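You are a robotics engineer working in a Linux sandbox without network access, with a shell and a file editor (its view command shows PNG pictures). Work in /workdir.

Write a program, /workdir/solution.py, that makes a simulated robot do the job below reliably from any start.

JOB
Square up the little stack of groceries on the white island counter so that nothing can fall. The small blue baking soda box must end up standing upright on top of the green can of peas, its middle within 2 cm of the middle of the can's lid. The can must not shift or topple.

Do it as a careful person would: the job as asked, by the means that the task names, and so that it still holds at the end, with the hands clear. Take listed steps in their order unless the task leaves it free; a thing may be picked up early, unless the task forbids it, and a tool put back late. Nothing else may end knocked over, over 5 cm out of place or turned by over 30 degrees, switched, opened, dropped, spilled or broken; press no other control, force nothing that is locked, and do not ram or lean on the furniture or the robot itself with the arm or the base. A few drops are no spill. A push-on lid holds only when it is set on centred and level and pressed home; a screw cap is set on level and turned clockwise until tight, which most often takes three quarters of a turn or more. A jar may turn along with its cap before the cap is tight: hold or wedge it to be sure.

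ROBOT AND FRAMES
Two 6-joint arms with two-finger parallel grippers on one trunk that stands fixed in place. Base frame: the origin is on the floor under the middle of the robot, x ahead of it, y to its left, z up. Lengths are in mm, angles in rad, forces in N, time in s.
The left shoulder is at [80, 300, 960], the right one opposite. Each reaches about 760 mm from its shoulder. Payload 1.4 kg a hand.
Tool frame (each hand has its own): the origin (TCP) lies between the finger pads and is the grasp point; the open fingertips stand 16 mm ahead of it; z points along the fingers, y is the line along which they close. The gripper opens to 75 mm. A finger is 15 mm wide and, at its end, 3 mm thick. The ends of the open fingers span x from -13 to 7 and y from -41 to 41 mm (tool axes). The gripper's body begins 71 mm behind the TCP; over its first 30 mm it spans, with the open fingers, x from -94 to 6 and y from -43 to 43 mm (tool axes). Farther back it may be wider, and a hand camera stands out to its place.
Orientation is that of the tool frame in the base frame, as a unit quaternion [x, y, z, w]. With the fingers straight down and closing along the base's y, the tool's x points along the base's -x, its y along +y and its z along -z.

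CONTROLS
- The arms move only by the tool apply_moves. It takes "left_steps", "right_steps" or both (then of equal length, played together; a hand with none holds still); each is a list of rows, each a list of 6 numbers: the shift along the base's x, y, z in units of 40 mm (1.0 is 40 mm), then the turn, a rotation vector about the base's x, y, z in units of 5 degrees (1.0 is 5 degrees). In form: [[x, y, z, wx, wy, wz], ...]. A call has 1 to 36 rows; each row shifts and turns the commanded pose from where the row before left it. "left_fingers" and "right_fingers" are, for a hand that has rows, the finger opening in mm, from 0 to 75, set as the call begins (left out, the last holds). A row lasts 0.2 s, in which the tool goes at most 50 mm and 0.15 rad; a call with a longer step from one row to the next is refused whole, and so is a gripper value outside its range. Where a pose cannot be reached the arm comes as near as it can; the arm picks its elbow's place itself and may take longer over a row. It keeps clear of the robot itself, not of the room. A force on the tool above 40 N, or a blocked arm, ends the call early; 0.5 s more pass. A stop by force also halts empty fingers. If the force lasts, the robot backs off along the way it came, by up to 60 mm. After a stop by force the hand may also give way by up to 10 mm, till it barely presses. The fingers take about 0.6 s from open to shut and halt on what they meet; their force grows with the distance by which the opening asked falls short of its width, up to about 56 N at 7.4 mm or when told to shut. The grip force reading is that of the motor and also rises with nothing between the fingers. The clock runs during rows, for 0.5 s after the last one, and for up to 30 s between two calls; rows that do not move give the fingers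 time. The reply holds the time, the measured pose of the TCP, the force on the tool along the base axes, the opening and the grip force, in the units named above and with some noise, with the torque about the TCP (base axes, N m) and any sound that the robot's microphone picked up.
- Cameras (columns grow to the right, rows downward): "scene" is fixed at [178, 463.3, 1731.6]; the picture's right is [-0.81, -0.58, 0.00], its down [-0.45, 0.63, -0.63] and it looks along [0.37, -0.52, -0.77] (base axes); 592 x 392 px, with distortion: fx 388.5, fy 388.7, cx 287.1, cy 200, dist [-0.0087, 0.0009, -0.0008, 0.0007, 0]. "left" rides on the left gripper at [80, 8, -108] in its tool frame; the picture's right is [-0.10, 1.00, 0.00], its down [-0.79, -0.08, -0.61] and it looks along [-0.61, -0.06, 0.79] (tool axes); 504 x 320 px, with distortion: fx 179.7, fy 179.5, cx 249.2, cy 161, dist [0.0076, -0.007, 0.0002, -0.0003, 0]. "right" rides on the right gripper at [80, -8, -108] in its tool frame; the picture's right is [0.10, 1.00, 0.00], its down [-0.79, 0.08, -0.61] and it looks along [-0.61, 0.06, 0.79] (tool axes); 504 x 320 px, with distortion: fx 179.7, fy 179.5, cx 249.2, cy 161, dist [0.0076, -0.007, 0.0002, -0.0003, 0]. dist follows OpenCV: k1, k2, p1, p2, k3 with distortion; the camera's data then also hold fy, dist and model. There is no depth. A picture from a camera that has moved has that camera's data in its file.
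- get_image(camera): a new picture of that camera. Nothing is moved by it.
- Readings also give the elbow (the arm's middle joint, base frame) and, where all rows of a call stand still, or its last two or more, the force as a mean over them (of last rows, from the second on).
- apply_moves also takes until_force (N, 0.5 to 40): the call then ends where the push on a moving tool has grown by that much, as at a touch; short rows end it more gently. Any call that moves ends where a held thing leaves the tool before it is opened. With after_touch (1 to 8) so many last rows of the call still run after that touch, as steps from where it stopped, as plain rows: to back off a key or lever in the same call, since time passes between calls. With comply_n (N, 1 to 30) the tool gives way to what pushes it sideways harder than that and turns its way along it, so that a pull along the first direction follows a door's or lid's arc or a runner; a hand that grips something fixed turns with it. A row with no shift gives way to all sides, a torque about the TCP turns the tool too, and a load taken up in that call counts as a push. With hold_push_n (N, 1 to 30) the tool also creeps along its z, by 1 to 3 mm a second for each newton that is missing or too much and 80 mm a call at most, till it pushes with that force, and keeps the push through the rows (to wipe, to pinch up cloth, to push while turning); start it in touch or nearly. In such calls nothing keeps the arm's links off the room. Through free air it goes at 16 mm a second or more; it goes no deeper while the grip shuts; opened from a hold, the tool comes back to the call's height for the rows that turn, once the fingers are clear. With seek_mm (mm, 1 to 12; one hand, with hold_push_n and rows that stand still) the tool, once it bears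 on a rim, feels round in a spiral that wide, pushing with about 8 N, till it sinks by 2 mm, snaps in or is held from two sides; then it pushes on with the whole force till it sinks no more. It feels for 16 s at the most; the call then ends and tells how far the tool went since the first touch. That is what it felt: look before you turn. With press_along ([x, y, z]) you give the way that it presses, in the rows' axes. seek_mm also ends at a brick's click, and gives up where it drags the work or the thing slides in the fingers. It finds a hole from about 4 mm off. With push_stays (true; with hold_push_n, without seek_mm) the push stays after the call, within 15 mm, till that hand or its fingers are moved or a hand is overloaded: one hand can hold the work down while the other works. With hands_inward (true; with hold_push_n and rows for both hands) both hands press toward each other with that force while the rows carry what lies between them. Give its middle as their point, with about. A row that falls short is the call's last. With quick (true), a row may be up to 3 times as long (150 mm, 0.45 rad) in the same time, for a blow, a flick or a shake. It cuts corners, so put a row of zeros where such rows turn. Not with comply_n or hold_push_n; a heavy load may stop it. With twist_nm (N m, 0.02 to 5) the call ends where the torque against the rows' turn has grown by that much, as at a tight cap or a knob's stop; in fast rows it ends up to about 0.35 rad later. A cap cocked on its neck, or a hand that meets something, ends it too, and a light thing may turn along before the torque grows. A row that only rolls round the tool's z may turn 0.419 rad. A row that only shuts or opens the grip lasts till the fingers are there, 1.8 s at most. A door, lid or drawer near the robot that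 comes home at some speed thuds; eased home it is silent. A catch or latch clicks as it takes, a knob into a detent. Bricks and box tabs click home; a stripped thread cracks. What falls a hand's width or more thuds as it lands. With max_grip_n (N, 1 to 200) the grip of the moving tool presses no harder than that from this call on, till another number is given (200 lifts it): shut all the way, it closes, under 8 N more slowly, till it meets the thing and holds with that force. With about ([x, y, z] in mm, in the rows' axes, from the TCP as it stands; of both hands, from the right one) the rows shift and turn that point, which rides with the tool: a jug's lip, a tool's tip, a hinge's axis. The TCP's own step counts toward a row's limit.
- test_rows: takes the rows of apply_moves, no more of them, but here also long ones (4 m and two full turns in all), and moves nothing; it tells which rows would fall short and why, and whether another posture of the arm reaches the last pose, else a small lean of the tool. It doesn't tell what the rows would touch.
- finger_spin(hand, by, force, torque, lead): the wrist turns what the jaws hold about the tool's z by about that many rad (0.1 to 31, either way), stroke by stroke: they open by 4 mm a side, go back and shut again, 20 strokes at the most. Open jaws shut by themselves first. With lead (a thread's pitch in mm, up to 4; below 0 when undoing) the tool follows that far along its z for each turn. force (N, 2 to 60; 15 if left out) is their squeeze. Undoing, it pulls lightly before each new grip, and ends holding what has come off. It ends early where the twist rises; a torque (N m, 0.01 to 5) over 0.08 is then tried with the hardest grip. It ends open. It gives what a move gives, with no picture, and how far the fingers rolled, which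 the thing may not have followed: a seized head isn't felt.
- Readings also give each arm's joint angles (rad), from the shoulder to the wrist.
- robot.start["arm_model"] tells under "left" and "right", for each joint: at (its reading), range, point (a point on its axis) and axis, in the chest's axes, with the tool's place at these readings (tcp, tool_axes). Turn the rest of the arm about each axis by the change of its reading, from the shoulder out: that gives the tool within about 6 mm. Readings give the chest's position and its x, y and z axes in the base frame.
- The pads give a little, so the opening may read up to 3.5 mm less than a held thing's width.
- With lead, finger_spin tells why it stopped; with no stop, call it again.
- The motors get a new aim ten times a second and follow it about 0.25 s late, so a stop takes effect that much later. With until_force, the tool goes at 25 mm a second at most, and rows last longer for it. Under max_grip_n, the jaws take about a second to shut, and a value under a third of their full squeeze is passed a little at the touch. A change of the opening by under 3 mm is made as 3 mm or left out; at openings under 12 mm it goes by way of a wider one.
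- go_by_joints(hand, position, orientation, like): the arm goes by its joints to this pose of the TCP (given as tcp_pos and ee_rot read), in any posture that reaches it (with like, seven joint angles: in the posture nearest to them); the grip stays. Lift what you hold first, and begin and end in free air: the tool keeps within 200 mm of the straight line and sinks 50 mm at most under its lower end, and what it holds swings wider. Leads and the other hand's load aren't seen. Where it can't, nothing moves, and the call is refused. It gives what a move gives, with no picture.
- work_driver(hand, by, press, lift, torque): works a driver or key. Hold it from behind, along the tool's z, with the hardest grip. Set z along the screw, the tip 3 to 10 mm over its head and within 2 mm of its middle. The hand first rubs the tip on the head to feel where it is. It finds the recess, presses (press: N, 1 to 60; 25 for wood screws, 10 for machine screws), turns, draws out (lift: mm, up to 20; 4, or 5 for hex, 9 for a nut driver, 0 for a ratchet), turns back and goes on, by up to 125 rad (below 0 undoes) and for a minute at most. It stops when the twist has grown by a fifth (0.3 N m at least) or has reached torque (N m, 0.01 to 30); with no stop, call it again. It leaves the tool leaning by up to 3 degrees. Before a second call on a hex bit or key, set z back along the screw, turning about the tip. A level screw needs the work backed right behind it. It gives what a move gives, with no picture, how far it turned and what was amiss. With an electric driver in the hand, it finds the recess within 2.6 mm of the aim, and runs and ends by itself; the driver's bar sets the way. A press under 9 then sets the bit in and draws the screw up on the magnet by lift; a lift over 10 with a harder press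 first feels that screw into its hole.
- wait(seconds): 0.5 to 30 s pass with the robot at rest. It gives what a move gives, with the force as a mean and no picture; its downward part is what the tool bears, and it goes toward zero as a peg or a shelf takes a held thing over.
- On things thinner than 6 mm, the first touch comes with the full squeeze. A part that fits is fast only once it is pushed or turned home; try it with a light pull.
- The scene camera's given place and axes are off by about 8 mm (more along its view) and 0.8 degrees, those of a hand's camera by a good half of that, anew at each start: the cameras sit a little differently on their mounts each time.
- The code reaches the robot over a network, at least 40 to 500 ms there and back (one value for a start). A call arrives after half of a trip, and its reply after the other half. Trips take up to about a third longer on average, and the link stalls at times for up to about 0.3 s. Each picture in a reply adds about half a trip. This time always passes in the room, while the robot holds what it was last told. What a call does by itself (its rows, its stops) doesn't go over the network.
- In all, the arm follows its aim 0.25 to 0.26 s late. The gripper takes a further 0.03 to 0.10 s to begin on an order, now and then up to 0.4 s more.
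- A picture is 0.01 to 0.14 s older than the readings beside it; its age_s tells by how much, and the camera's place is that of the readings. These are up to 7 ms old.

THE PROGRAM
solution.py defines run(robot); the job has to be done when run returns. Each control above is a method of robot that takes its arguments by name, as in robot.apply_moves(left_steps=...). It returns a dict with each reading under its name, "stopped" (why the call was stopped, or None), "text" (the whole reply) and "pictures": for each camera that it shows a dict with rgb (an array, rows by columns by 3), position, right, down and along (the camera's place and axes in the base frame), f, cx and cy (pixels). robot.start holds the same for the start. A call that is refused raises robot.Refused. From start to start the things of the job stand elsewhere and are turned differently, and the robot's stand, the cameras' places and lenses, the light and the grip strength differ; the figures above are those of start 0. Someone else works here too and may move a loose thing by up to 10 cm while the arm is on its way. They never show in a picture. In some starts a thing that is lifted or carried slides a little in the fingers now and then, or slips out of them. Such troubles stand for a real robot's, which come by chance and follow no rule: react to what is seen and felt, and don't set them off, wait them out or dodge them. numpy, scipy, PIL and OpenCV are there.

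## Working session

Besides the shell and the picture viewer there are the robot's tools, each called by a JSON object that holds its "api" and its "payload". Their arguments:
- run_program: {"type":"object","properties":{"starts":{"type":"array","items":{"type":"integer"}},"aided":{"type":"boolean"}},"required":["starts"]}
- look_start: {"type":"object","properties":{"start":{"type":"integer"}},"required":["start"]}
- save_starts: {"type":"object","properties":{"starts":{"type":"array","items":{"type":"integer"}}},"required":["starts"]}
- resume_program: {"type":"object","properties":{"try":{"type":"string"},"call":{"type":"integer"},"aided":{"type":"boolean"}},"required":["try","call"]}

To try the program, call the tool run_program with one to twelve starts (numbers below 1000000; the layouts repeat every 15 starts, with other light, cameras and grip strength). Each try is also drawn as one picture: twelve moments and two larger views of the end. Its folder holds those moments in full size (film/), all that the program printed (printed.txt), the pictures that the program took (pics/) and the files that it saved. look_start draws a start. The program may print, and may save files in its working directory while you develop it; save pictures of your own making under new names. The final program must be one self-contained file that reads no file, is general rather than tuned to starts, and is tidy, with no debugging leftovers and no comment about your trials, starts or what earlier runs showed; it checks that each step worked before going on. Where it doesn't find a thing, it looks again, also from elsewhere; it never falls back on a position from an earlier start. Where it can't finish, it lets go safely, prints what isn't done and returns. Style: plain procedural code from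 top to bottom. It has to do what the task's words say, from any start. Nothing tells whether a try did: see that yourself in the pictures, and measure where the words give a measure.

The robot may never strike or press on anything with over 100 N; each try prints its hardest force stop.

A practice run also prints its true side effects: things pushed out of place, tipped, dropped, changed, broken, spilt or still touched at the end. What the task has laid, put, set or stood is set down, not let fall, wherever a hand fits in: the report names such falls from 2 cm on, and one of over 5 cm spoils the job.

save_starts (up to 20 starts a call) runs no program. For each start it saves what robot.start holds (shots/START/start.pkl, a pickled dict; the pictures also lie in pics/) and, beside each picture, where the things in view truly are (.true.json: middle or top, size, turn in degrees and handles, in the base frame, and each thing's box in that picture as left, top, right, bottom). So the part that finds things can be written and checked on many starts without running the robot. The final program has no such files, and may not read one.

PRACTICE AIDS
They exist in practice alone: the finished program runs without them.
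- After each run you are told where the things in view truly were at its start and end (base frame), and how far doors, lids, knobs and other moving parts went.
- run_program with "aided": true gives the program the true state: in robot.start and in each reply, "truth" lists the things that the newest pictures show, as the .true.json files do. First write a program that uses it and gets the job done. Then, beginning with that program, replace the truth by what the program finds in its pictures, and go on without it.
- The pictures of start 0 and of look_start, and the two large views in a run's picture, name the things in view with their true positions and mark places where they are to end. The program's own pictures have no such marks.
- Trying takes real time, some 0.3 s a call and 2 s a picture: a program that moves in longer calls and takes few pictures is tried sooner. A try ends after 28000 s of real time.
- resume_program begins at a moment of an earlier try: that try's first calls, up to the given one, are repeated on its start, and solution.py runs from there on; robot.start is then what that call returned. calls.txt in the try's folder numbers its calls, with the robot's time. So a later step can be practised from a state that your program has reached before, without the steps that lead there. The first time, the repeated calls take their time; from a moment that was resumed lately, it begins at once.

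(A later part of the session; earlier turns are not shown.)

View /workdir/dev/m.png

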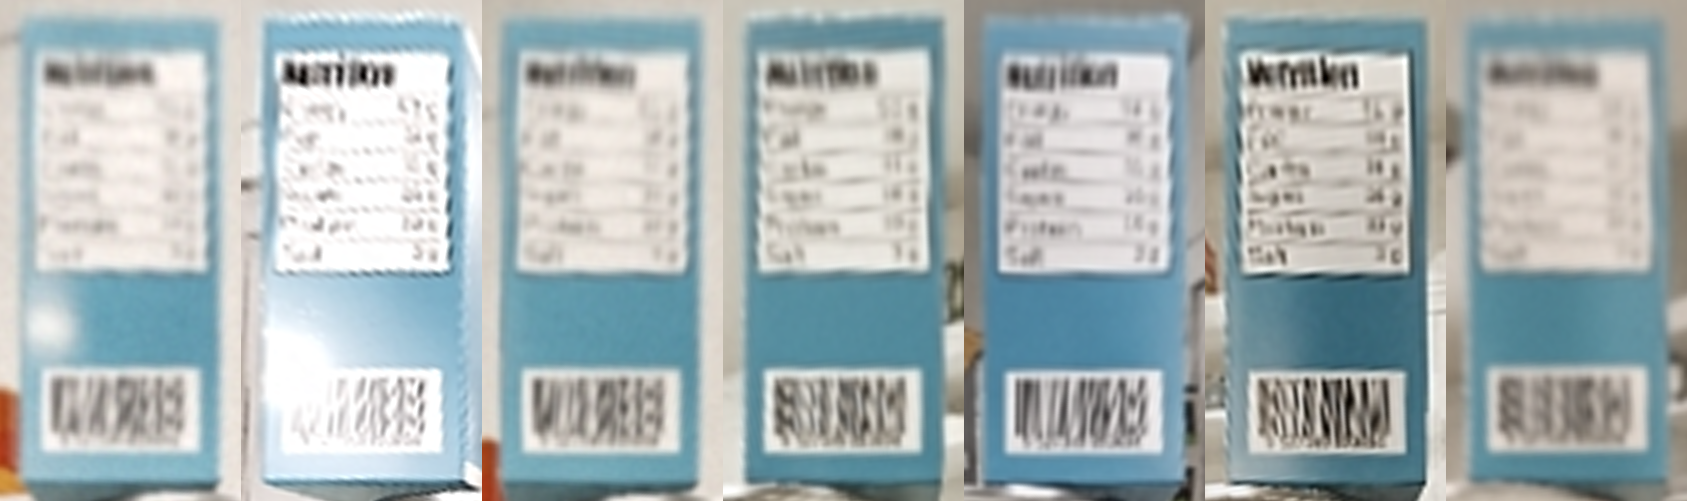

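```bash
cd /workdir; ls; ls dev runs; cat dev/vis.py
```

```text
dev
pics
runs
shots
solution.py
start0
dev:
a.png
b.png
c.png
cal.py
exp.py
fing.py
fing2.py
m.png
masks.py
mont.py
reach.py
rect.py
sheet.py
tv.py
vis.py

runs:
002_start0
003_start1
003_start10
003_start11
003_start13
003_start2
003_start3
003_start4
003_start5
003_start6
003_start7
003_start8
003_start9
004_start0
005_start0
import itertools

import cv2
import numpy as np
from scipy.ndimage import gaussian_filter1d, map_coordinates
from scipy.optimize import least_squares
from scipy.spatial.transform import Rotation

# Sizes of the things, mm. Box axes: long side, thin side, up.
BOX_HALF = np.array([42.5, 25.0, 57.5])
BOX_BAND = 6.0         # white band along the top and foot of the broad faces
BOX_PANELS = []
CAN_RADIUS = 37.5
CAN_HEIGHT = 111.0
LABEL_TOP = 11.8       # the green label begins this far under the lid
LABEL_FOOT = 102.0     # and ends this far under it
COUNTER_HEIGHT = 910.0
COLOUR_BLEED = 0.35    # px by which the blue spreads over the box's edge
BOX_CORNERS = np.array(list(itertools.product((-1, 1), repeat=3))) * BOX_HALF
DIRECTIONS = np.array([[np.cos(a), np.sin(a)] for a in np.radians(np.arange(0, 360, 12))]).T
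UP = np.array([0.0, 0.0, 1.0])


def unit(v):
    return v / np.linalg.norm(v, axis=-1, keepdims=True)


def turn(rotvec):
    return Rotation.from_rotvec(rotvec).as_matrix()


def turn_between(start, end):
    """Rotation vector, in base axes, that takes one set of axes to the other."""
    return Rotation.from_matrix(end @ start.T).as_rotvec()


def project(pic, points):
    """Pixels of base-frame points."""
    d = np.asarray(points) - pic["position"]
    depth = np.maximum(d @ pic["along"], 5.0)
    x, y = d @ pic["right"] / depth, d @ pic["down"] / depth
    k1, k2, p1, p2, k3 = pic.get("dist", np.zeros(5))
    r2 = np.minimum(x * x + y * y, 3.0)
    gain = 1 + r2 * (k1 + r2 * (k2 + r2 * k3))
    u = x * gain + 2 * p1 * x * y + p2 * (r2 + 2 * x * x)
    v = y * gain + p1 * (r2 + 2 * y * y) + 2 * p2 * x * y
    return np.stack([pic["cx"] + pic["f"] * u, pic["cy"] + pic.get("fy", pic["f"]) * v], -1)


def ray(pic, pixel):
    x, y = (pixel[0] - pic["cx"]) / pic["f"], (pixel[1] - pic["cy"]) / pic["f"]
    return unit(pic["along"] + x * pic["right"] + y * pic["down"])


def colour_maps(pic):
    """White-balanced maps of how blue, how green and how bright each pixel is."""
    image = np.asarray(pic["rgb"], np.float32)
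    high, low = image.max(2), image.min(2)
    grey = (low >= np.percentile(low, 40)) & (high < 250) & (high - low < 0.3 * high)
    if grey.sum() > 500:
        cast = np.median(image[grey], 0)
        image = image * (cast[1] / cast) ** np.clip((255 - low[..., None]) / 30, 0, 1)
    r, g, b = cv2.split(cv2.GaussianBlur(image, (0, 0), 0.7))
    blue = (b - r > 0.12 * b + 6) & (g - r > 0.4 * (b - r)) & (g - r < 0.95 * (b - r)) & (b > 30)
    green = (g - r > 0.17 * g + 4) & (g - b > 0.10 * g + 2) & (b > r - 0.1 * g) & (g > 35)
    return {"box": np.maximum(np.minimum(b - r, 2.2 * (g - r)), 0) * (b > g - 10), "box_mask": blue,
            "can": np.maximum(np.minimum(g - r, 1.5 * (g - b)), 0), "can_mask": green}


def blobs(mask, gap, least):
    """Pixels of each patch of the mask, largest first; gaps of that width are bridged."""
    joined = cv2.dilate(mask.astype(np.uint8), np.ones((gap, gap), np.uint8))
    count, labels = cv2.connectedComponents(joined)
    sizes = np.bincount(labels[mask], minlength=count)
    return [np.argwhere(mask & (labels == k))[:, ::-1].astype(float)
            for k in np.argsort(-sizes)[:5] if sizes[k] >= least]


def standing_stack(box, axes, offset):
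    """A stack whose can lies under the box, shifted by offset along the box's sides."""
    return {"box": box, "axes": axes, "up": axes[:, 2],
            "lid": box + axes @ [offset[0], offset[1], -BOX_HALF[2]]}


def can_offset(stack):
    """Middle of the lid from the middle of the box's underside, in the box's axes."""
    return stack["axes"].T @ (stack["lid"] - stack["box"]) + [0, 0, BOX_HALF[2]]


def can_points(stack, spokes, depths):
    """Points on the can's wall, given by their rough directions and depths under the lid."""
    up = stack["up"]
    flat = unit(spokes - np.outer(spokes @ up, up))
    return stack["lid"] + CAN_RADIUS * flat - np.outer(depths, up)


def rough_box(pic, pixels, guess, yaws, slack):
    """Box poses whose outlines wrap these pixels, best first, with their misfit."""
    seen = (pixels @ DIRECTIONS).max(0)
    scale = max(1.0, 0.015 * np.ptp(pixels, axis=0).max())

    def axes(x):
        return turn(x[3] * guess["up"]) @ guess["axes"]

    def misfit(x):
        outline = (project(pic, x[:3] + BOX_CORNERS @ axes(x).T) @ DIRECTIONS).max(0)
        return np.append((outline - seen) / scale, (x - [*guess["box"], 0]) / slack)

    sight = ray(pic, (pixels.min(0) + pixels.max(0)) / 2)
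    start = pic["position"] + sight * np.linalg.norm(guess["box"] - pic["position"])
    fits = [least_squares(misfit, [*start, yaw], loss="soft_l1", x_scale=[50, 50, 50, 1], max_nfev=30)
            for yaw in yaws]
    return [(fit.cost, fit.x[:3], axes(fit.x)) for fit in sorted(fits, key=lambda fit: fit.cost)]


def behind_box(pic, stack, points):
    """Which of the points the box hides from the camera."""
    eye = (pic["position"] - stack["box"]) @ stack["axes"]
    step = (points - stack["box"]) @ stack["axes"] - eye
    step = np.where(np.abs(step) < 1e-6, 1e-6, step)
    a, b = (-BOX_HALF - 2 - eye) / step, (BOX_HALF + 2 - eye) / step
    enter, leave = np.minimum(a, b).max(-1), np.maximum(a, b).min(-1)
    return (enter < leave) & (enter < 1)


def behind_can(pic, stack, points):
    """Which of the points the can hides from the camera."""
    along = np.linspace(0.4, 1.0, 40)[:, None, None]
    d = pic["position"] + along * (points - pic["position"]) - stack["lid"]
    height = d @ stack["up"]
    radius = np.linalg.norm(d - height[..., None] * stack["up"], axis=-1)
    return ((height < -0.3) & (height > -CAN_HEIGHT) & (radius < CAN_RADIUS + 2)).any(0)


def in_picture(pic, pixels, margin):
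    """Which pixels lie in the part of the picture that the gripper's body leaves free."""
    height, width = pic["rgb"].shape[:2]
    height = pic.get("free_rows", height)
    return ((pixels >= margin) & (pixels <= np.array([width, height]) - 1 - margin)).all(-1)


def facing_spokes(pic, stack, fractions):
    """Directions on the can's wall, from one outline (-1) over its near side to the other (1)."""
    d = pic["position"] - stack["lid"]
    d = d - (d @ stack["up"]) * stack["up"]
    angles = np.asarray(fractions) * np.arccos(min(CAN_RADIUS / np.linalg.norm(d), 0.9))
    return np.outer(np.cos(angles), unit(d)) + np.outer(np.sin(angles), np.cross(stack["up"], unit(d)))


def rough_can(pic, maps, stack, heights):
    """The stack with its can shifted so that its label wraps the green under the box, or None."""
    across, down = np.meshgrid(np.linspace(-1, 1, 9), np.linspace(LABEL_TOP, LABEL_FOOT, 16))
    wall = can_points(stack, facing_spokes(pic, stack, across.ravel()), down.ravel())
    region = np.zeros(maps["can_mask"].shape, np.uint8)
    cv2.fillConvexPoly(region, cv2.convexHull(project(pic, wall).astype(np.int32)), 1)
    patches = [p for p in blobs(maps["can_mask"], 5, 25)
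               if region[p[:, 1].astype(int), p[:, 0].astype(int)].mean() > 0.2]
    if not patches:
        return None
    green = np.vstack(patches)
    reach = green @ DIRECTIONS
    whole = in_picture(pic, green[reach.argmax(0)], 4)
    steps = np.arange(-44, 45, 4.0)
    shifts = np.array(list(itertools.product(steps, steps, heights))) @ stack["axes"].T
    points = wall + shifts[:, None]
    pixels = project(pic, points)
    shown = in_picture(pic, pixels, -6) & ~behind_box(pic, stack, points)
    pixels = np.where(shown[..., None], pixels, green.mean(0)).astype(np.float32)
    outline = (pixels @ DIRECTIONS.astype(np.float32)).max(1)
    misfit = (outline - reach.max(0)) * np.linalg.norm(stack["lid"] - pic["position"]) / pic["f"]
    cost = (np.log1p((misfit / 3) ** 2) * whole - 0.15 * np.minimum(misfit, 0)).sum(1)
    return dict(stack, lid=stack["lid"] + shifts[np.argmin(cost)])


def box_outline(pic, stack):
    """Points along the border of the box's blue, in its own axes, and their outward normals in the picture."""
    eye = (pic["position"] - stack["box"]) @ stack["axes"]
    lines = []
    for run in range(3):
        i, j = (run + 1) % 3, (run + 2) % 3
        for si, sj in itertools.product((-1, 1), repeat=2):
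            faces = (si * eye[i] > BOX_HALF[i], sj * eye[j] > BOX_HALF[j])
            if faces[0] != faces[1]:
                ends = np.zeros((2, 3))
                ends[:, i], ends[:, j], ends[:, run] = si * BOX_HALF[i], sj * BOX_HALF[j], [-BOX_HALF[run], BOX_HALF[run]]
                if run == 0 and faces[0]:
                    ends[:, 2] -= sj * BOX_BAND
                lines.append((ends, np.zeros(3), 1))
    if abs(eye[0]) > BOX_HALF[0] + abs(eye[1]) and "free_rows" in pic:
        for low, high, half in BOX_PANELS:
            x = np.sign(eye[0]) * BOX_HALF[0]
            lines += [(np.array([[x, -half, z], [x, half, z]]), np.array([x, 0, (low + high) / 2]), -1) for z in (low, high)]
            lines += [(np.array([[x, y, low], [x, y, high]]), np.array([x, 0, low]), -1) for y in (-half, half)]
    points, normals = [], []
    for ends, inner, way in lines:
        a, b, middle = project(pic, stack["box"] + np.vstack([ends, inner]) @ stack["axes"].T)
        count = int(np.clip(np.linalg.norm(b - a) / 3, 2, 30 if way > 0 else 12))
        normal = unit(np.array([b[1] - a[1], a[0] - b[0]]))
        points += list(ends[0] + np.outer(np.linspace(0.08, 0.92, count), ends[1] - ends[0]))
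        normals += [normal * way * np.sign(normal @ (a - middle))] * count
    return np.array(points), np.array(normals)


def can_outline(pic, stack):
    """Spokes and depths along the border of the can's label, and their outward normals in the picture."""
    arc, side = np.linspace(-0.85, 0.85, 25), np.linspace(LABEL_TOP + 3, LABEL_FOOT - 3, 25)
    one, none = np.ones(25), np.zeros(25)
    across = np.concatenate([arc, arc, -one, one])
    depths = np.concatenate([LABEL_TOP * one, LABEL_FOOT * one, side, side])
    on_arc = np.concatenate([one, one, none, none])
    spokes = facing_spokes(pic, stack, across)
    pixels = project(pic, can_points(stack, spokes, depths))
    further = can_points(stack, facing_spokes(pic, stack, across + 0.01 * on_arc), depths + 1 - on_arc)
    normals = unit((project(pic, further) - pixels)[:, ::-1] * [1, -1])
    inner = can_points(stack, facing_spokes(pic, stack, across * on_arc), depths + np.concatenate([one, -one, none, none]))
    outward = np.sign((normals * (pixels - project(pic, inner))).sum(1))
    return spokes, depths, normals * outward[:, None]


def edge_pixels(maps, name, pixels, normals, span):
    """Where the thing's colour ends along each normal, and whether such an edge was found."""
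    offsets = np.arange(-span - 3, span + 3.1, 0.5)
    grid = pixels[:, None] + offsets[:, None] * normals[:, None]

    def profile(image):
        return map_coordinates(image.astype(np.float32), [grid[..., 1], grid[..., 0]], order=1, mode="nearest")

    fall = -gaussian_filter1d(profile(maps[name]), 1.0, axis=1, order=1)
    mask = profile(maps[name + "_mask"])
    beyond = np.cumsum(mask[:, ::-1], 1)[:, ::-1]
    inner = np.arange(6, len(offsets) - 6)
    inside = np.max([mask[:, inner - k] for k in range(1, 6)], 0)
    peak = (fall[:, inner] >= fall[:, inner - 1]) & (fall[:, inner] > fall[:, inner + 1]) & (fall[:, inner] > 1.5)
    score = peak * (inside > 0.5) * np.sqrt(np.abs(fall[:, inner])) / (1 + beyond[:, inner + 5] / 3)
    score = score / (1 + (offsets[inner] / span) ** 2)
    rows, best = np.arange(len(pixels)), inner[score.argmax(1)]
    before, at, after = fall[rows, best - 1], fall[rows, best], fall[rows, best + 1]
    offset = offsets[best] + 0.25 * (before - after) / np.minimum(before - 2 * at + after, -1e-6)
    return pixels + offset[:, None] * normals, (score.max(1) > 0) & (beyond[rows, best + 5] < 6)


def shifted(stack, x):
    """The stack after small moves: box shift, box turn, can shift, can turn."""
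    return {"box": stack["box"] + x[:3], "axes": turn(x[3:6]) @ stack["axes"],
            "lid": stack["lid"] + x[6:9], "up": turn(x[9:12]) @ stack["up"]}


def refine(pic, maps, stack, expected):
    """Fit box and can to their edges in the picture. expected(stack) gives the misfit of what else is known.

    The result also tells how much of each outline in view was found where the fit puts it.
    """
    coarse = max(3.0, 6.0 * pic["f"] / np.linalg.norm(stack["box"] - pic["position"]))
    for span in np.concatenate([np.geomspace(coarse, 2.5, 7), [2.5] * 3]):
        corners, box_normals = box_outline(pic, stack)
        spokes, depths, can_normals = can_outline(pic, stack)

        def model(s):
            return np.vstack([s["box"] + corners @ s["axes"].T, can_points(s, spokes, depths)])

        points, count = model(stack), len(corners)
        pixels, normals = project(pic, points), np.vstack([box_normals, can_normals])
        hidden = np.concatenate([behind_can(pic, stack, points[:count]), behind_box(pic, stack, points[count:])])
        shown = ~hidden & in_picture(pic, pixels, 3)
        box_edge, box_found = edge_pixels(maps, "box", pixels[:count], box_normals, span)
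        can_edge, can_found = edge_pixels(maps, "can", pixels[count:], can_normals, span)
        edges = np.vstack([box_edge - COLOUR_BLEED * box_normals, can_edge])
        used = np.concatenate([box_found, can_found]) & shown

        def misfit(x):
            s = shifted(stack, x)
            return np.concatenate([((project(pic, model(s)) - edges) * normals).sum(1), expected(s)])

        miss = misfit(np.zeros(12))
        slopes = np.column_stack([(misfit(1e-4 * step) - miss) / 1e-4 for step in np.eye(12)])
        damping = np.diag(np.tile(np.repeat([1 / 15, 1 / 0.1], 3), 2) ** 2)
        weights, x = np.ones(len(miss)), np.zeros(12)
        for _ in range(6):
            left = (miss + slopes @ x)[:len(used)]
            weights[:len(used)] = 0.7 * used / (1 + (left / (0.3 * span)) ** 2) ** 1.5
            x = -np.linalg.solve(slopes.T @ (slopes * weights[:, None]) + damping, slopes.T @ (weights * miss))
        stack = shifted(stack, x)
    agree = used / (1 + (left / 1.2) ** 2)
    stack["box_share"] = agree[:count].sum() / max(shown[:count].sum(), 10)
    stack["can_share"] = agree[count:].sum() / max(shown[count:].sum(), 20)
    stack["score"] = 2 * stack["box_share"] + stack["can_share"] - 0.01 * (expected(stack) ** 2).sum()
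    stack["dbg"] = (edges, used, agree > 0.5, project(pic, model(stack)), shown)
    return stack


def resting(stack):
    """Misfit of the box standing flat on the lid."""
    return np.append(can_offset(stack)[2] / 0.3, (stack["axes"][:, 2] - stack["up"]) / 0.002)


def is_sound(stack):
    return stack is not None and stack["box_share"] > 0.55 and stack["can_share"] > 0.3


def best_fit(fits):
    return max(fits, key=lambda s: s["score"], default=None)


def find_in_scene(pic):
    """The standing stack as the fixed camera sees it, or None."""
    maps = colour_maps(pic)
    height = COUNTER_HEIGHT + CAN_HEIGHT + BOX_HALF[2]

    def expected(s):
        return np.concatenate([resting(s), (s["up"] - UP) / 0.008, [(s["box"][2] - height) / 7]])

    fits = []
    for pixels in blobs(maps["box_mask"], 3, 120):
        sight = ray(pic, pixels.mean(0))
        if sight[2] > -0.1:
            continue
        guess = standing_stack(pic["position"] + sight * (height - pic["position"][2]) / sight[2], np.eye(3), (0, 0))
        poses = rough_box(pic, pixels, guess, np.radians([0, 45, 90, 135]), [200, 200, 2, 100])
        tried = []
        for cost, box, axes in poses:
            if cost > 2 * poses[0][0] + 5 or any(abs(axes[:, 0] @ other) > 0.99 for other in tried):
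                continue
            tried.append(axes[:, 0])
            stack = rough_can(pic, maps, standing_stack(box, axes, (0, 0)), [0])
            if stack is not None:
                fits.append(refine(pic, maps, stack, expected))
    return best_fit(fits)


def find_from_hand(pic, guess):
    """The standing stack as a hand's camera sees it, or None."""
    maps = colour_maps(pic)

    def expected(s):
        return np.concatenate([resting(s), (s["up"] - guess["up"]) / 0.05, (s["box"] - guess["box"]) / 50,
                               (s["axes"][:, 0] - guess["axes"][:, 0]) / 0.1])

    fits = []
    for pixels in blobs(maps["box_mask"], 5, 150)[:2]:
        cost, box, axes = rough_box(pic, pixels, guess, [0.0], [100, 100, 30, 0.03])[0]
        stack = rough_can(pic, maps, standing_stack(box, axes, (0, 0)), [-8, -4, 0, 4, 8])
        if stack is not None:
            for yaw in (0, -0.08, 0.08):
                start = standing_stack(box, turn(yaw * guess["up"]) @ axes, can_offset(stack))
                fits.append(refine(pic, maps, start, expected))
    return best_fit(fits)


def follow(pic, guess, held):
    """The stack near where it is expected, for views too close to show all of the box."""
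    maps = colour_maps(pic)

    def expected(s):
        near = [(s["box"] - guess["box"]) / 8, (s["lid"] - guess["lid"]) / 8,
                turn_between(guess["axes"], s["axes"]) / 0.05, (s["up"] - guess["up"]) / 0.02]
        return np.concatenate(near if held else near + [resting(s)])

    return refine(pic, maps, dict(guess), expected)


# Outline of an open finger as its hand's camera sees it, in tool axes: from its inner edge over the tip.
FINGER_OUTLINE = np.array([[-19.3, 37.5, -3], [-14.5, 37.5, 3.7], [-9.3, 37.5, 10], [-6.3, 37.5, 13], [-3, 37.5, 16],
                           [1.5, 37.5, 16], [5.5, 37.7, 16], [6, 40.5, 15.5], [6, 41.5, 10], [6, 42.5, 3],
                           [6, 44, -4], [6, 45.5, -10], [6, 50, -21]])


def camera_shift(pic, tcp, axes):
    """How far the hand's camera sits from its given place, in tool axes, told by the open fingers; or None."""
    grey = cv2.GaussianBlur(np.asarray(pic["rgb"], np.float32).mean(2), (0, 0), 0.7)
    points, normals = [], []
    for side in (1, -1):
        outline = tcp + (FINGER_OUTLINE * [1, side, 1]) @ axes.T
        across = unit(np.diff(project(pic, outline), axis=0)[:, ::-1] * [1, -1])
        inner = np.sign(across[0] @ (project(pic, tcp) - project(pic, tcp + side * axes[:, 1])))
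        for part in (0.25, 0.75):
            points.append(outline[:-1] + part * np.diff(outline, axis=0))
            normals.append(across * inner)
    points, normals = np.vstack(points), np.vstack(normals)
    best = np.zeros(3)
    for step, count, gap in ((1.5, 11, 2.0), (0.4, 6, 1.0)):
        steps = step * np.arange(-count, count + 1)
        shifts = best + np.array(list(itertools.product(steps, repeat=3)))
        pixels = project(pic, points - (shifts @ axes.T)[:, None])
        outside, inside = (map_coordinates(grey, np.moveaxis(pixels + way * gap * normals, -1, 0)[::-1], order=1)
                           for way in (1, -1))
        contrast = outside - inside
        winner = np.argmax(np.clip(contrast, 0, 90).sum(1))
        best = shifts[winner]
    return best if (contrast[winner] > 12).mean() > 0.7 else None
```

```bash
cd /workdir; cat dev/exp.py; cat dev/tv.py; cat dev/mont.py
```

```text
import pickle
np.set_printoptions(precision=1, suppress=True, linewidth=200)
LOG = []
def tool_axes(yaw, pitch, up=UP):
    ahead = np.array([np.cos(yaw), np.sin(yaw), 0.0]); ahead = unit(ahead - (ahead @ up) * up)
    y = np.cross(up, ahead); z = np.cos(pitch) * ahead - np.sin(pitch) * up
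    return np.column_stack([np.cross(y, z), y, z])
def stretch(side, p, R):
    w = p - 166.5 * R[:, 2] - 43.5 * R[:, 0]
    h = w[:2] - [60, 300 * side]; r = np.linalg.norm(h)
    d = unit(np.array([R[:2, 2] @ h / r, R[2, 2]]))
    return np.linalg.norm(np.array([r - 20, w[2] - 960]) - 73.8 * d)
def take(arm, r):
    h = arm["hand"]; arm["r"] = r
    arm["pos"] = np.array(r[h + "_tcp_pos"], float); arm["axes"] = Rotation.from_quat(r[h + "_ee_rot"]).as_matrix()
def move(arm, p, R, step=25, hold=1, fingers=None, tag='', **kw):
    h = arm["hand"]; d = p - arm["aim"]; w = turn_between(arm["aim_axes"], R)
    n = int(max(1, np.ceil(np.linalg.norm(d) / step), np.ceil(np.linalg.norm(w) / 0.12)))
    rows = [list(d / n / 40) + list(np.degrees(w) / n / 5)] * n + [[0] * 6] * hold
    if fingers is not None: kw[h + "_fingers"] = fingers
    r = arm["robot"].apply_moves(**{h + "_steps": rows}, **kw); take(arm, r)
    arm["aim"], arm["aim_axes"] = p, R
    if r["stopped"]: arm["aim"], arm["aim_axes"] = arm["pos"], arm["axes"]
    print(tag, r['t'], 'pos', arm["pos"], 'lag', arm["pos"] - p, 'F', r[h + '_force'], 'w', r[h + '_width'], r[h + '_grip_force'], r['stopped'] or '', r.get('sound') or '',
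          *[f"{np.array(x['centre']).astype(int)} {x['yaw']:.0f} {x['tilt']}" for x in sorted(r.get('truth', []), key=lambda x: x['name']) if 'food' in x['name']])
def settle(arm, p, R, tol=(4, 1.5, 3), tries=5):
    for k in range(tries):
        e = p - arm["pos"]
        if (np.abs(e @ R) < tol).all(): break
        move(arm, arm["aim"] + e, R, step=10, tag=' settle')
def snap(arm):
    r = arm["robot"].get_image(camera=arm["hand"]); pic = dict(r["pictures"][arm["hand"]])
    pic["position"] = pic["position"] + arm["axes"] @ arm["shift"]
    pic["free_rows"] = 222
    LOG.append(dict(cam=arm["hand"], pic=pic, truth=r.get('truth'), pos=arm["pos"], axes=arm["axes"], w=arm["r"][arm["hand"] + "_width"]))
    pickle.dump(LOG, open('log.pkl', 'wb'))
    return pic
def look(arm, guess, close=False, held=False):
    s = follow(snap(arm), guess, held) if close else find_from_hand(snap(arm), guess)
    print('  look', s["box"], 'in tool', (s["box"] - arm["pos"]) @ arm["axes"], 'yaw %.1f' % np.degrees(np.arctan2(*s["axes"][1::-1, 0])), 'up', np.degrees(s["up"][:2]), 'off', can_offset(s), '%.2f %.2f' % (s["box_share"], s["can_share"]), 'tilt', np.degrees(s["axes"].T @ s["up"])[:2])
    assert is_sound(s) or held
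    return s
def carried(arm, s, before):
    R = arm["axes"] @ before[1].T
    return dict(s, box=arm["pos"] + R @ (s["box"] - before[0]), axes=R @ s["axes"])
def run(robot):
    st = robot.start
    s = find_in_scene(st["pictures"]["scene"])
    if s["axes"][0, 0] < 0: s["axes"] = s["axes"] * [-1, -1, 1]
    side = 1 if s["axes"][1, 0] < 0 else -1
    arm = dict(robot=robot, hand="left" if side > 0 else "right"); take(arm, st); arm["aim"], arm["aim_axes"] = arm["pos"], arm["axes"]
    arm["shift"] = camera_shift(st["pictures"][arm["hand"]], arm["pos"], arm["axes"])
    def pose(s, depth, height, pitch=0):
        return s["box"] + s["axes"] @ [depth - 42.5, 0, height - 57.5], tool_axes(np.arctan2(*s["axes"][1::-1, 0]), np.radians(pitch), s["up"])
    move(arm, arm["aim"] + [0, 0, 90], arm["aim_axes"])
    move(arm, *pose(s, -150, 70, 15)); s = look(arm, s)
    move(arm, *pose(s, -70, 50)); s = look(arm, s)
    move(arm, *pose(s, -30, 45)); settle(arm, *pose(s, -30, 45)); s = look(arm, s)
    D = 40
    move(arm, *pose(s, D, 45), step=10); settle(arm, *pose(s, D, 45)); s = look(arm, s, True)
    settle(arm, *pose(s, D, 45), tol=(4, 1, 3))
    off = s["axes"] @ can_offset(s); p0 = arm["pos"]
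    move(arm, arm["aim"], arm["aim_axes"], fingers=58, tag='close'); s = look(arm, s, True)
    move(arm, arm["aim"], arm["aim_axes"], fingers=0, max_grip_n=40, hold=4, tag='close'); s = look(arm, s, True, True)
    b = arm["pos"], arm["axes"]
    for k in range(12):
        move(arm, arm["aim"] + [0, 0, 5], arm["aim_axes"], tag='lift')
        if arm["pos"][2] > p0[2] + 16: break
    s = look(arm, carried(arm, s, b), True, True); b = arm["pos"], arm["axes"]
    for k in range(4): move(arm, arm["aim"] + off / 4, arm["aim_axes"], tag='shift')
    s = look(arm, carried(arm, s, b), True, True); b = arm["pos"], arm["axes"]
    for k in range(12):
        move(arm, arm["aim"] - [0, 0, 4], arm["aim_axes"], tag='lower')
    s = look(arm, carried(arm, s, b), True, True)
    move(arm, arm["aim"], arm["aim_axes"], fingers=56, tag='open', hold=2)
    move(arm, arm["aim"], arm["aim_axes"], fingers=75, tag='open'); s = look(arm, s, True)
    move(arm, arm["aim"] - 100 * arm["aim_axes"][:, 2] + [0, 0, 15], arm["aim_axes"], step=10, tag='back'); s = look(arm, s)
import sys,pickle,json,glob,time,numpy as np,cv2
sys.path.insert(0,'/workdir/dev')
import vis as V
np.set_printoptions(precision=1,suppress=True,linewidth=200)
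def truth(things):
    T={x['name']:x for x in things}; b=T['food box']; c=T['food can']
    R=V.turn(np.radians(b['yaw'])*V.UP); box=np.array(b['centre'],float)+[0,0,0.5]
    return dict(box=box,axes=R,up=V.UP,lid=np.array([*c['centre'][:2],1021.]))
def draw(pic,s,size=300,flip=False):
    im=pic['rgb'][...,::-1].copy()
    if s is None: return cv2.resize(im,(size,size))
    e,used,good,m,shown=s['dbg']; mm=m[shown]; c=(mm.min(0)+mm.max(0))/2; h=np.ptp(mm,axis=0).max()*0.6; k=size/2/h
    M=np.array([[k,0,size/2-k*c[0]],[0,k,size/2-k*c[1]]])
    if flip: M=np.array([[-k,0,size/2+k*c[0]],[0,-k,size/2+k*c[1]]])
    o=cv2.warpAffine(im,M,(size,size),flags=cv2.INTER_CUBIC)
    T=lambda p:tuple(int(round(v)) for v in M@[p[0],p[1],1])
    for p in m[shown]: cv2.circle(o,T(p),1,(0,0,255),-1)
    for p in e[used&~good]: cv2.circle(o,T(p),1,(0,255,255),-1)
    return o
def report(tag,s,t,dt):
    if s is None: print(tag,'NONE'); return None
    dy=np.degrees(np.arctan2(t['axes'][:,1]@s['axes'][:,0],t['axes'][:,0]@s['axes'][:,0])); fl=1 if abs(dy)<90 else -1; dy=(dy+90)%180-90
    do=V.can_offset(s)[:2]*fl-V.can_offset(t)[:2]
    tilt=np.degrees(s['up']@t['axes'][:,:2])
    line=f"{tag} dpos {s['box']-t['box']} dyaw {dy:.1f} tilt {tilt} doff {do} share {s['box_share']:.2f} {s['can_share']:.2f} {dt:.1f}s"
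    return line,np.r_[s['box']-t['box'],dy,do,s['box_share'],s['can_share']]
def sheet(out,cols,name='dev/m.png'):
    while len(out)%cols: out.append(out[0]*0)
    cv2.imwrite(name,np.vstack([np.hstack(out[i:i+cols]) for i in range(0,len(out),cols)]))
if __name__=='__main__':
    out=[];A=[]
    if sys.argv[1]=='s':
        for k in sorted(int(d.split('/')[1]) for d in glob.glob('shots/*')):
            pic=pickle.load(open(f'shots/{k}/start.pkl','rb'))['pictures']['scene']; t=truth(json.load(open(f'shots/{k}/pics/000_scene.true.json'))['things'])
            t0=time.time(); s=V.find_in_scene(pic); r=report(k,s,t,time.time()-t0); out.append(draw(pic,s))
            if r: print(r[0]); A.append(r[1])
    else:
        for d in sorted(glob.glob('runs/003_start*')):
            if d[-2:] in ('10','13'): continue
            for i,l in enumerate(pickle.load(open(d+'/log.pkl','rb'))):
                if l['cam']=='scene': continue
                l['pic']['free_rows']=222; t=truth(l['truth']); t0=time.time(); s=V.find_from_hand(l['pic'],t); r=report(d[9:]+f' {i}',s,t,time.time()-t0); out.append(draw(l['pic'],s,flip=True))
                if r: print(r[0]); A.append(r[1])
    A=np.array(A); np.set_printoptions(precision=2); print('mean',A.mean(0),'\nsd',A.std(0)); sheet(out[:30],6)
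import sys,cv2,glob,numpy as np,os
def mont(fs,out,cols=3,sc=1.0,flip=True):
    ims=[]
    for f in fs:
        im=cv2.imread(f)
        if flip and 'scene' not in f: im=im[::-1,::-1].copy()
        im=cv2.resize(im,(int(504*sc),int(320*sc)),interpolation=cv2.INTER_CUBIC)
        cv2.putText(im,os.path.basename(f)[:-4],(5,18),0,0.55,(0,0,255),2); ims.append(im)
    while len(ims)%cols: ims.append(ims[0]*0)
    cv2.imwrite(out,np.vstack([np.hstack(ims[i:i+cols]) for i in range(0,len(ims),cols)]))
if __name__=='__main__':
    mont(sys.argv[3:],'dev/m.png',int(sys.argv[1]),float(sys.argv[2]))
```

```bash
cd /workdir; sed -i 's/^BOX_PANELS = \[\]/BOX_PANELS = [(-5.8, 50.0, 20.8), (-50.0, -29.8, 19.7)]/' dev/vis.py; python dev/tv.py h | tail -40; cp dev/m.png dev/a.png; python dev/tv.py s | tail -24
```

```text
start1 0 dpos [ -4.4 -14.6   6.7] dyaw -3.5 tilt [1.1 2.5] doff [ 0.7 -0.3] share 0.81 0.61 0.3s
start1 2 dpos [ -4.4 -12.2   8.8] dyaw -1.3 tilt [0.7 2.7] doff [2.  0.6] share 0.79 0.66 0.4s
start1 3 dpos [-3.4 -9.5  8.6] dyaw -1.2 tilt [0.7 2.9] doff [1.  0.3] share 0.88 0.62 0.3s
start11 0 dpos [ 5.  -4.9 -8.7] dyaw 0.2 tilt [-0.5 -1.5] doff [-0.5  0.4] share 0.70 0.63 0.3s
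start11 2 dpos [ 7.6 -4.7 -7.8] dyaw -0.4 tilt [-0.2 -0.9] doff [-5.9 -2.1] share 0.73 0.60 0.3s
start11 3 dpos [10.4 -3.  -7.7] dyaw -0.6 tilt [-1.2 -1.4] doff [0.8 0.1] share 0.67 0.74 0.3s
start2 0 dpos [-1.  -2.9 13.6] dyaw 0.3 tilt [1.1 2.5] doff [2.1 0.8] share 0.91 0.60 0.3s
start2 2 dpos [-7.2 -3.  14.9] dyaw 0.5 tilt [1.3 2.7] doff [2.5 1.3] share 0.92 0.66 0.3s
start2 3 dpos [-11.1  -1.5  11.8] dyaw -1.6 tilt [1.6 2.7] doff [ 2.5 -0.7] share 0.87 0.65 0.3s
start3 0 dpos [ 4.8  4.4 21.4] dyaw -1.1 tilt [-1.8  1.1] doff [1.3 0.2] share 0.93 0.86 0.3s
start3 2 dpos [-0.3  2.9 21.5] dyaw -1.2 tilt [-2.6  0.9] doff [-0.3  0.2] share 0.90 0.89 0.2s
start3 3 dpos [-4.3  2.2 21.7] dyaw -1.5 tilt [-3.3  0.4] doff [-1.5  0.4] share 0.90 0.88 0.3s
start4 0 dpos [  6.5 -14.3   1.3] dyaw 1.4 tilt [-0.1 -2.4] doff [-2.  -1.2] share 0.93 0.87 0.2s
start4 2 dpos [  4.6 -12.3   3.1] dyaw -1.3 tilt [-0.3 -3.2] doff [-4.2 -0. ] share 0.94 0.87 0.3s
start4 3 dpos [ 3.6 -9.3  5. ] dyaw -1.0 tilt [-0.3 -3.6] doff [-4.3  0.1] share 0.89 0.88 0.3s
start5 0 dpos [5.1 8.3 8.5] dyaw 0.8 tilt [ 0.1 -1.5] doff [1.2 0.3] share 0.94 0.86 0.3s
start5 2 dpos [ 6.4  2.1 12.1] dyaw -1.2 tilt [-2.2 -0.9] doff [-5.1  1.4] share 0.91 0.85 0.3s
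start5 3 dpos [ 3.5  1.3 14.1] dyaw 0.4 tilt [-2.3 -0.5] doff [-3.   0.1] share 0.88 0.68 0.3s
start6 0 dpos [0.6 9.1 0.9] dyaw -2.6 tilt [-0.9 -0.5] doff [-3.4  2.5] share 0.86 0.83 0.3s
start6 2 dpos [-0.7  6.5  0.8] dyaw -0.8 tilt [-0.4  0.5] doff [0.2 2.8] share 0.89 0.84 0.2s
start6 3 dpos [-0.6  5.5  1.3] dyaw 1.0 tilt [-1.1  0.7] doff [-1.4  0.5] share 0.86 0.69 0.3s
start7 0 dpos [ 9.  10.6 34.4] dyaw -1.9 tilt [-2.2 -0.5] doff [6.2 2.3] share 0.92 0.82 0.2s
start7 2 dpos [ 1.2  7.2 36.5] dyaw -1.5 tilt [-4.7 -0.8] doff [-0.8  1.4] share 0.91 0.80 0.2s
start7 3 dpos [-3.8  5.3 39.7] dyaw 0.4 tilt [-5.8 -1. ] doff [ 1.1 -0.7] share 0.91 0.65 0.3s
start8 0 dpos [ 2.  -3.1 -6.6] dyaw 3.2 tilt [ 1.1 -2.2] doff [ 0.3 -3.8] share 0.85 0.87 0.2s
start8 2 dpos [ 1.  -1.8 -5.8] dyaw -0.6 tilt [-0.2 -2.7] doff [-2.4 -0.5] share 0.92 0.88 0.3s
start8 3 dpos [ 3.5  0.1 -5.9] dyaw -0.3 tilt [ 0.1 -3.2] doff [-1.4 -0.4] share 0.89 0.97 0.3s
start9 0 dpos [-13.4 -10.9  27.5] dyaw 0.3 tilt [2.4 2.5] doff [-5.8  2.5] share 0.90 0.59 0.3s
start9 2 dpos [-15.2  -6.2  25.2] dyaw -2.2 tilt [4.3 3.3] doff [ 0.9 -0.9] share 0.89 0.59 0.3s
start9 3 dpos [-17.6  -1.9  22.1] dyaw -2.0 tilt [4.4 4. ] doff [ 2.5 -0.7] share 0.89 0.59 0.3s
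mean [-0.41 -1.69 10.63 -0.65 -0.55  0.24  0.87  0.75] 
sd [ 6.94  7.1  13.52  1.32  2.77  1.35  0.07  0.12]
0 dpos [13.4 -0.1 -1.7] dyaw -4.3 tilt [0.1 0.1] doff [1.2 2. ] share 0.74 0.82 0.1s
1 dpos [ 14.4 -10.   -5.3] dyaw -0.3 tilt [ 0.1 -0.1] doff [0.1 1.4] share 0.97 0.36 0.3s
2 dpos [11.2  4.7 -1.2] dyaw 0.3 tilt [ 0.1 -0.2] doff [-0.7  2.9] share 0.73 0.33 0.2s
3 dpos [ 1.2 10.4 -4. ] dyaw -1.6 tilt [-0.  -0.1] doff [-0.2  3.6] share 0.51 0.37 0.2s
4 dpos [  8.9 -11.4  -8.5] dyaw -2.4 tilt [0.  0.1] doff [-2.1 -0.9] share 0.85 0.58 0.1s
5 dpos [16.4 17.3 -5. ] dyaw 1.5 tilt [ 0.  -0.2] doff [2.2 0.1] share 0.71 0.35 0.1s
6 dpos [ 2.5 17.4 -6.4] dyaw 2.7 tilt [-0. -0.] doff [-1.5  2.8] share 0.75 0.38 0.1s
7 dpos [ -1.5  -0.8 -12.7] dyaw 0.7 tilt [-0.1 -0.3] doff [-0.8 -0.1] share 0.90 0.31 0.3s
8 dpos [ 5.8 21.8  0.8] dyaw -1.1 tilt [0.1 0.1] doff [-3.8  2.3] share 0.89 0.34 0.1s
9 dpos [-3.3 13.9 -6. ] dyaw -0.1 tilt [-0.1 -0.1] doff [ 1.7 -0.3] share 0.93 0.43 0.2s
10 dpos [-4.9  1.4 -3.4] dyaw -0.3 tilt [-0. -0.] doff [-1.2  0.6] share 0.68 0.67 0.2s
11 dpos [-2.8  2.1 -6.1] dyaw 3.9 tilt [-0.  -0.1] doff [-2.6  2. ] share 0.72 0.43 0.1s
12 dpos [16.  11.4 -4.2] dyaw -1.0 tilt [-0.  0.] doff [-0.6 -0.6] share 0.90 0.47 0.2s
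13 dpos [ -4.3  -5.6 -17.2] dyaw -0.1 tilt [-0. -0.] doff [-2.3  0.2] share 0.64 0.78 0.2s
14 dpos [-1.6  9.6 -4.8] dyaw -1.0 tilt [ 0.1 -0.1] doff [2.8 4.1] share 0.45 0.68 0.2s
15 dpos [-10.3 -20.    0.8] dyaw -7.1 tilt [ 0.1 -0. ] doff [0.7 3.4] share 0.71 0.82 0.1s
16 dpos [25.1 18.3 -5.1] dyaw -5.2 tilt [0.1 0. ] doff [ 1.2 -0.4] share 0.69 0.35 0.2s
17 dpos [ 7.6  2.1 -3.2] dyaw 0.1 tilt [-0.   0.2] doff [ 4.7 -1. ] share 0.55 0.23 0.3s
18 dpos [-0.3 15.4 -1.7] dyaw -1.2 tilt [ 0.  -0.1] doff [1.1 1.7] share 0.62 0.60 0.2s
19 dpos [ -6.4 -14.5  -6.1] dyaw -0.0 tilt [-0. -0.] doff [2.3 0.7] share 0.58 0.45 0.2s
mean [ 4.36  4.18 -5.04 -0.82  0.11  1.23  0.73  0.49] 
sd [ 9.16 11.68  4.1   2.47  2.05  1.56  0.14  0.18]
```

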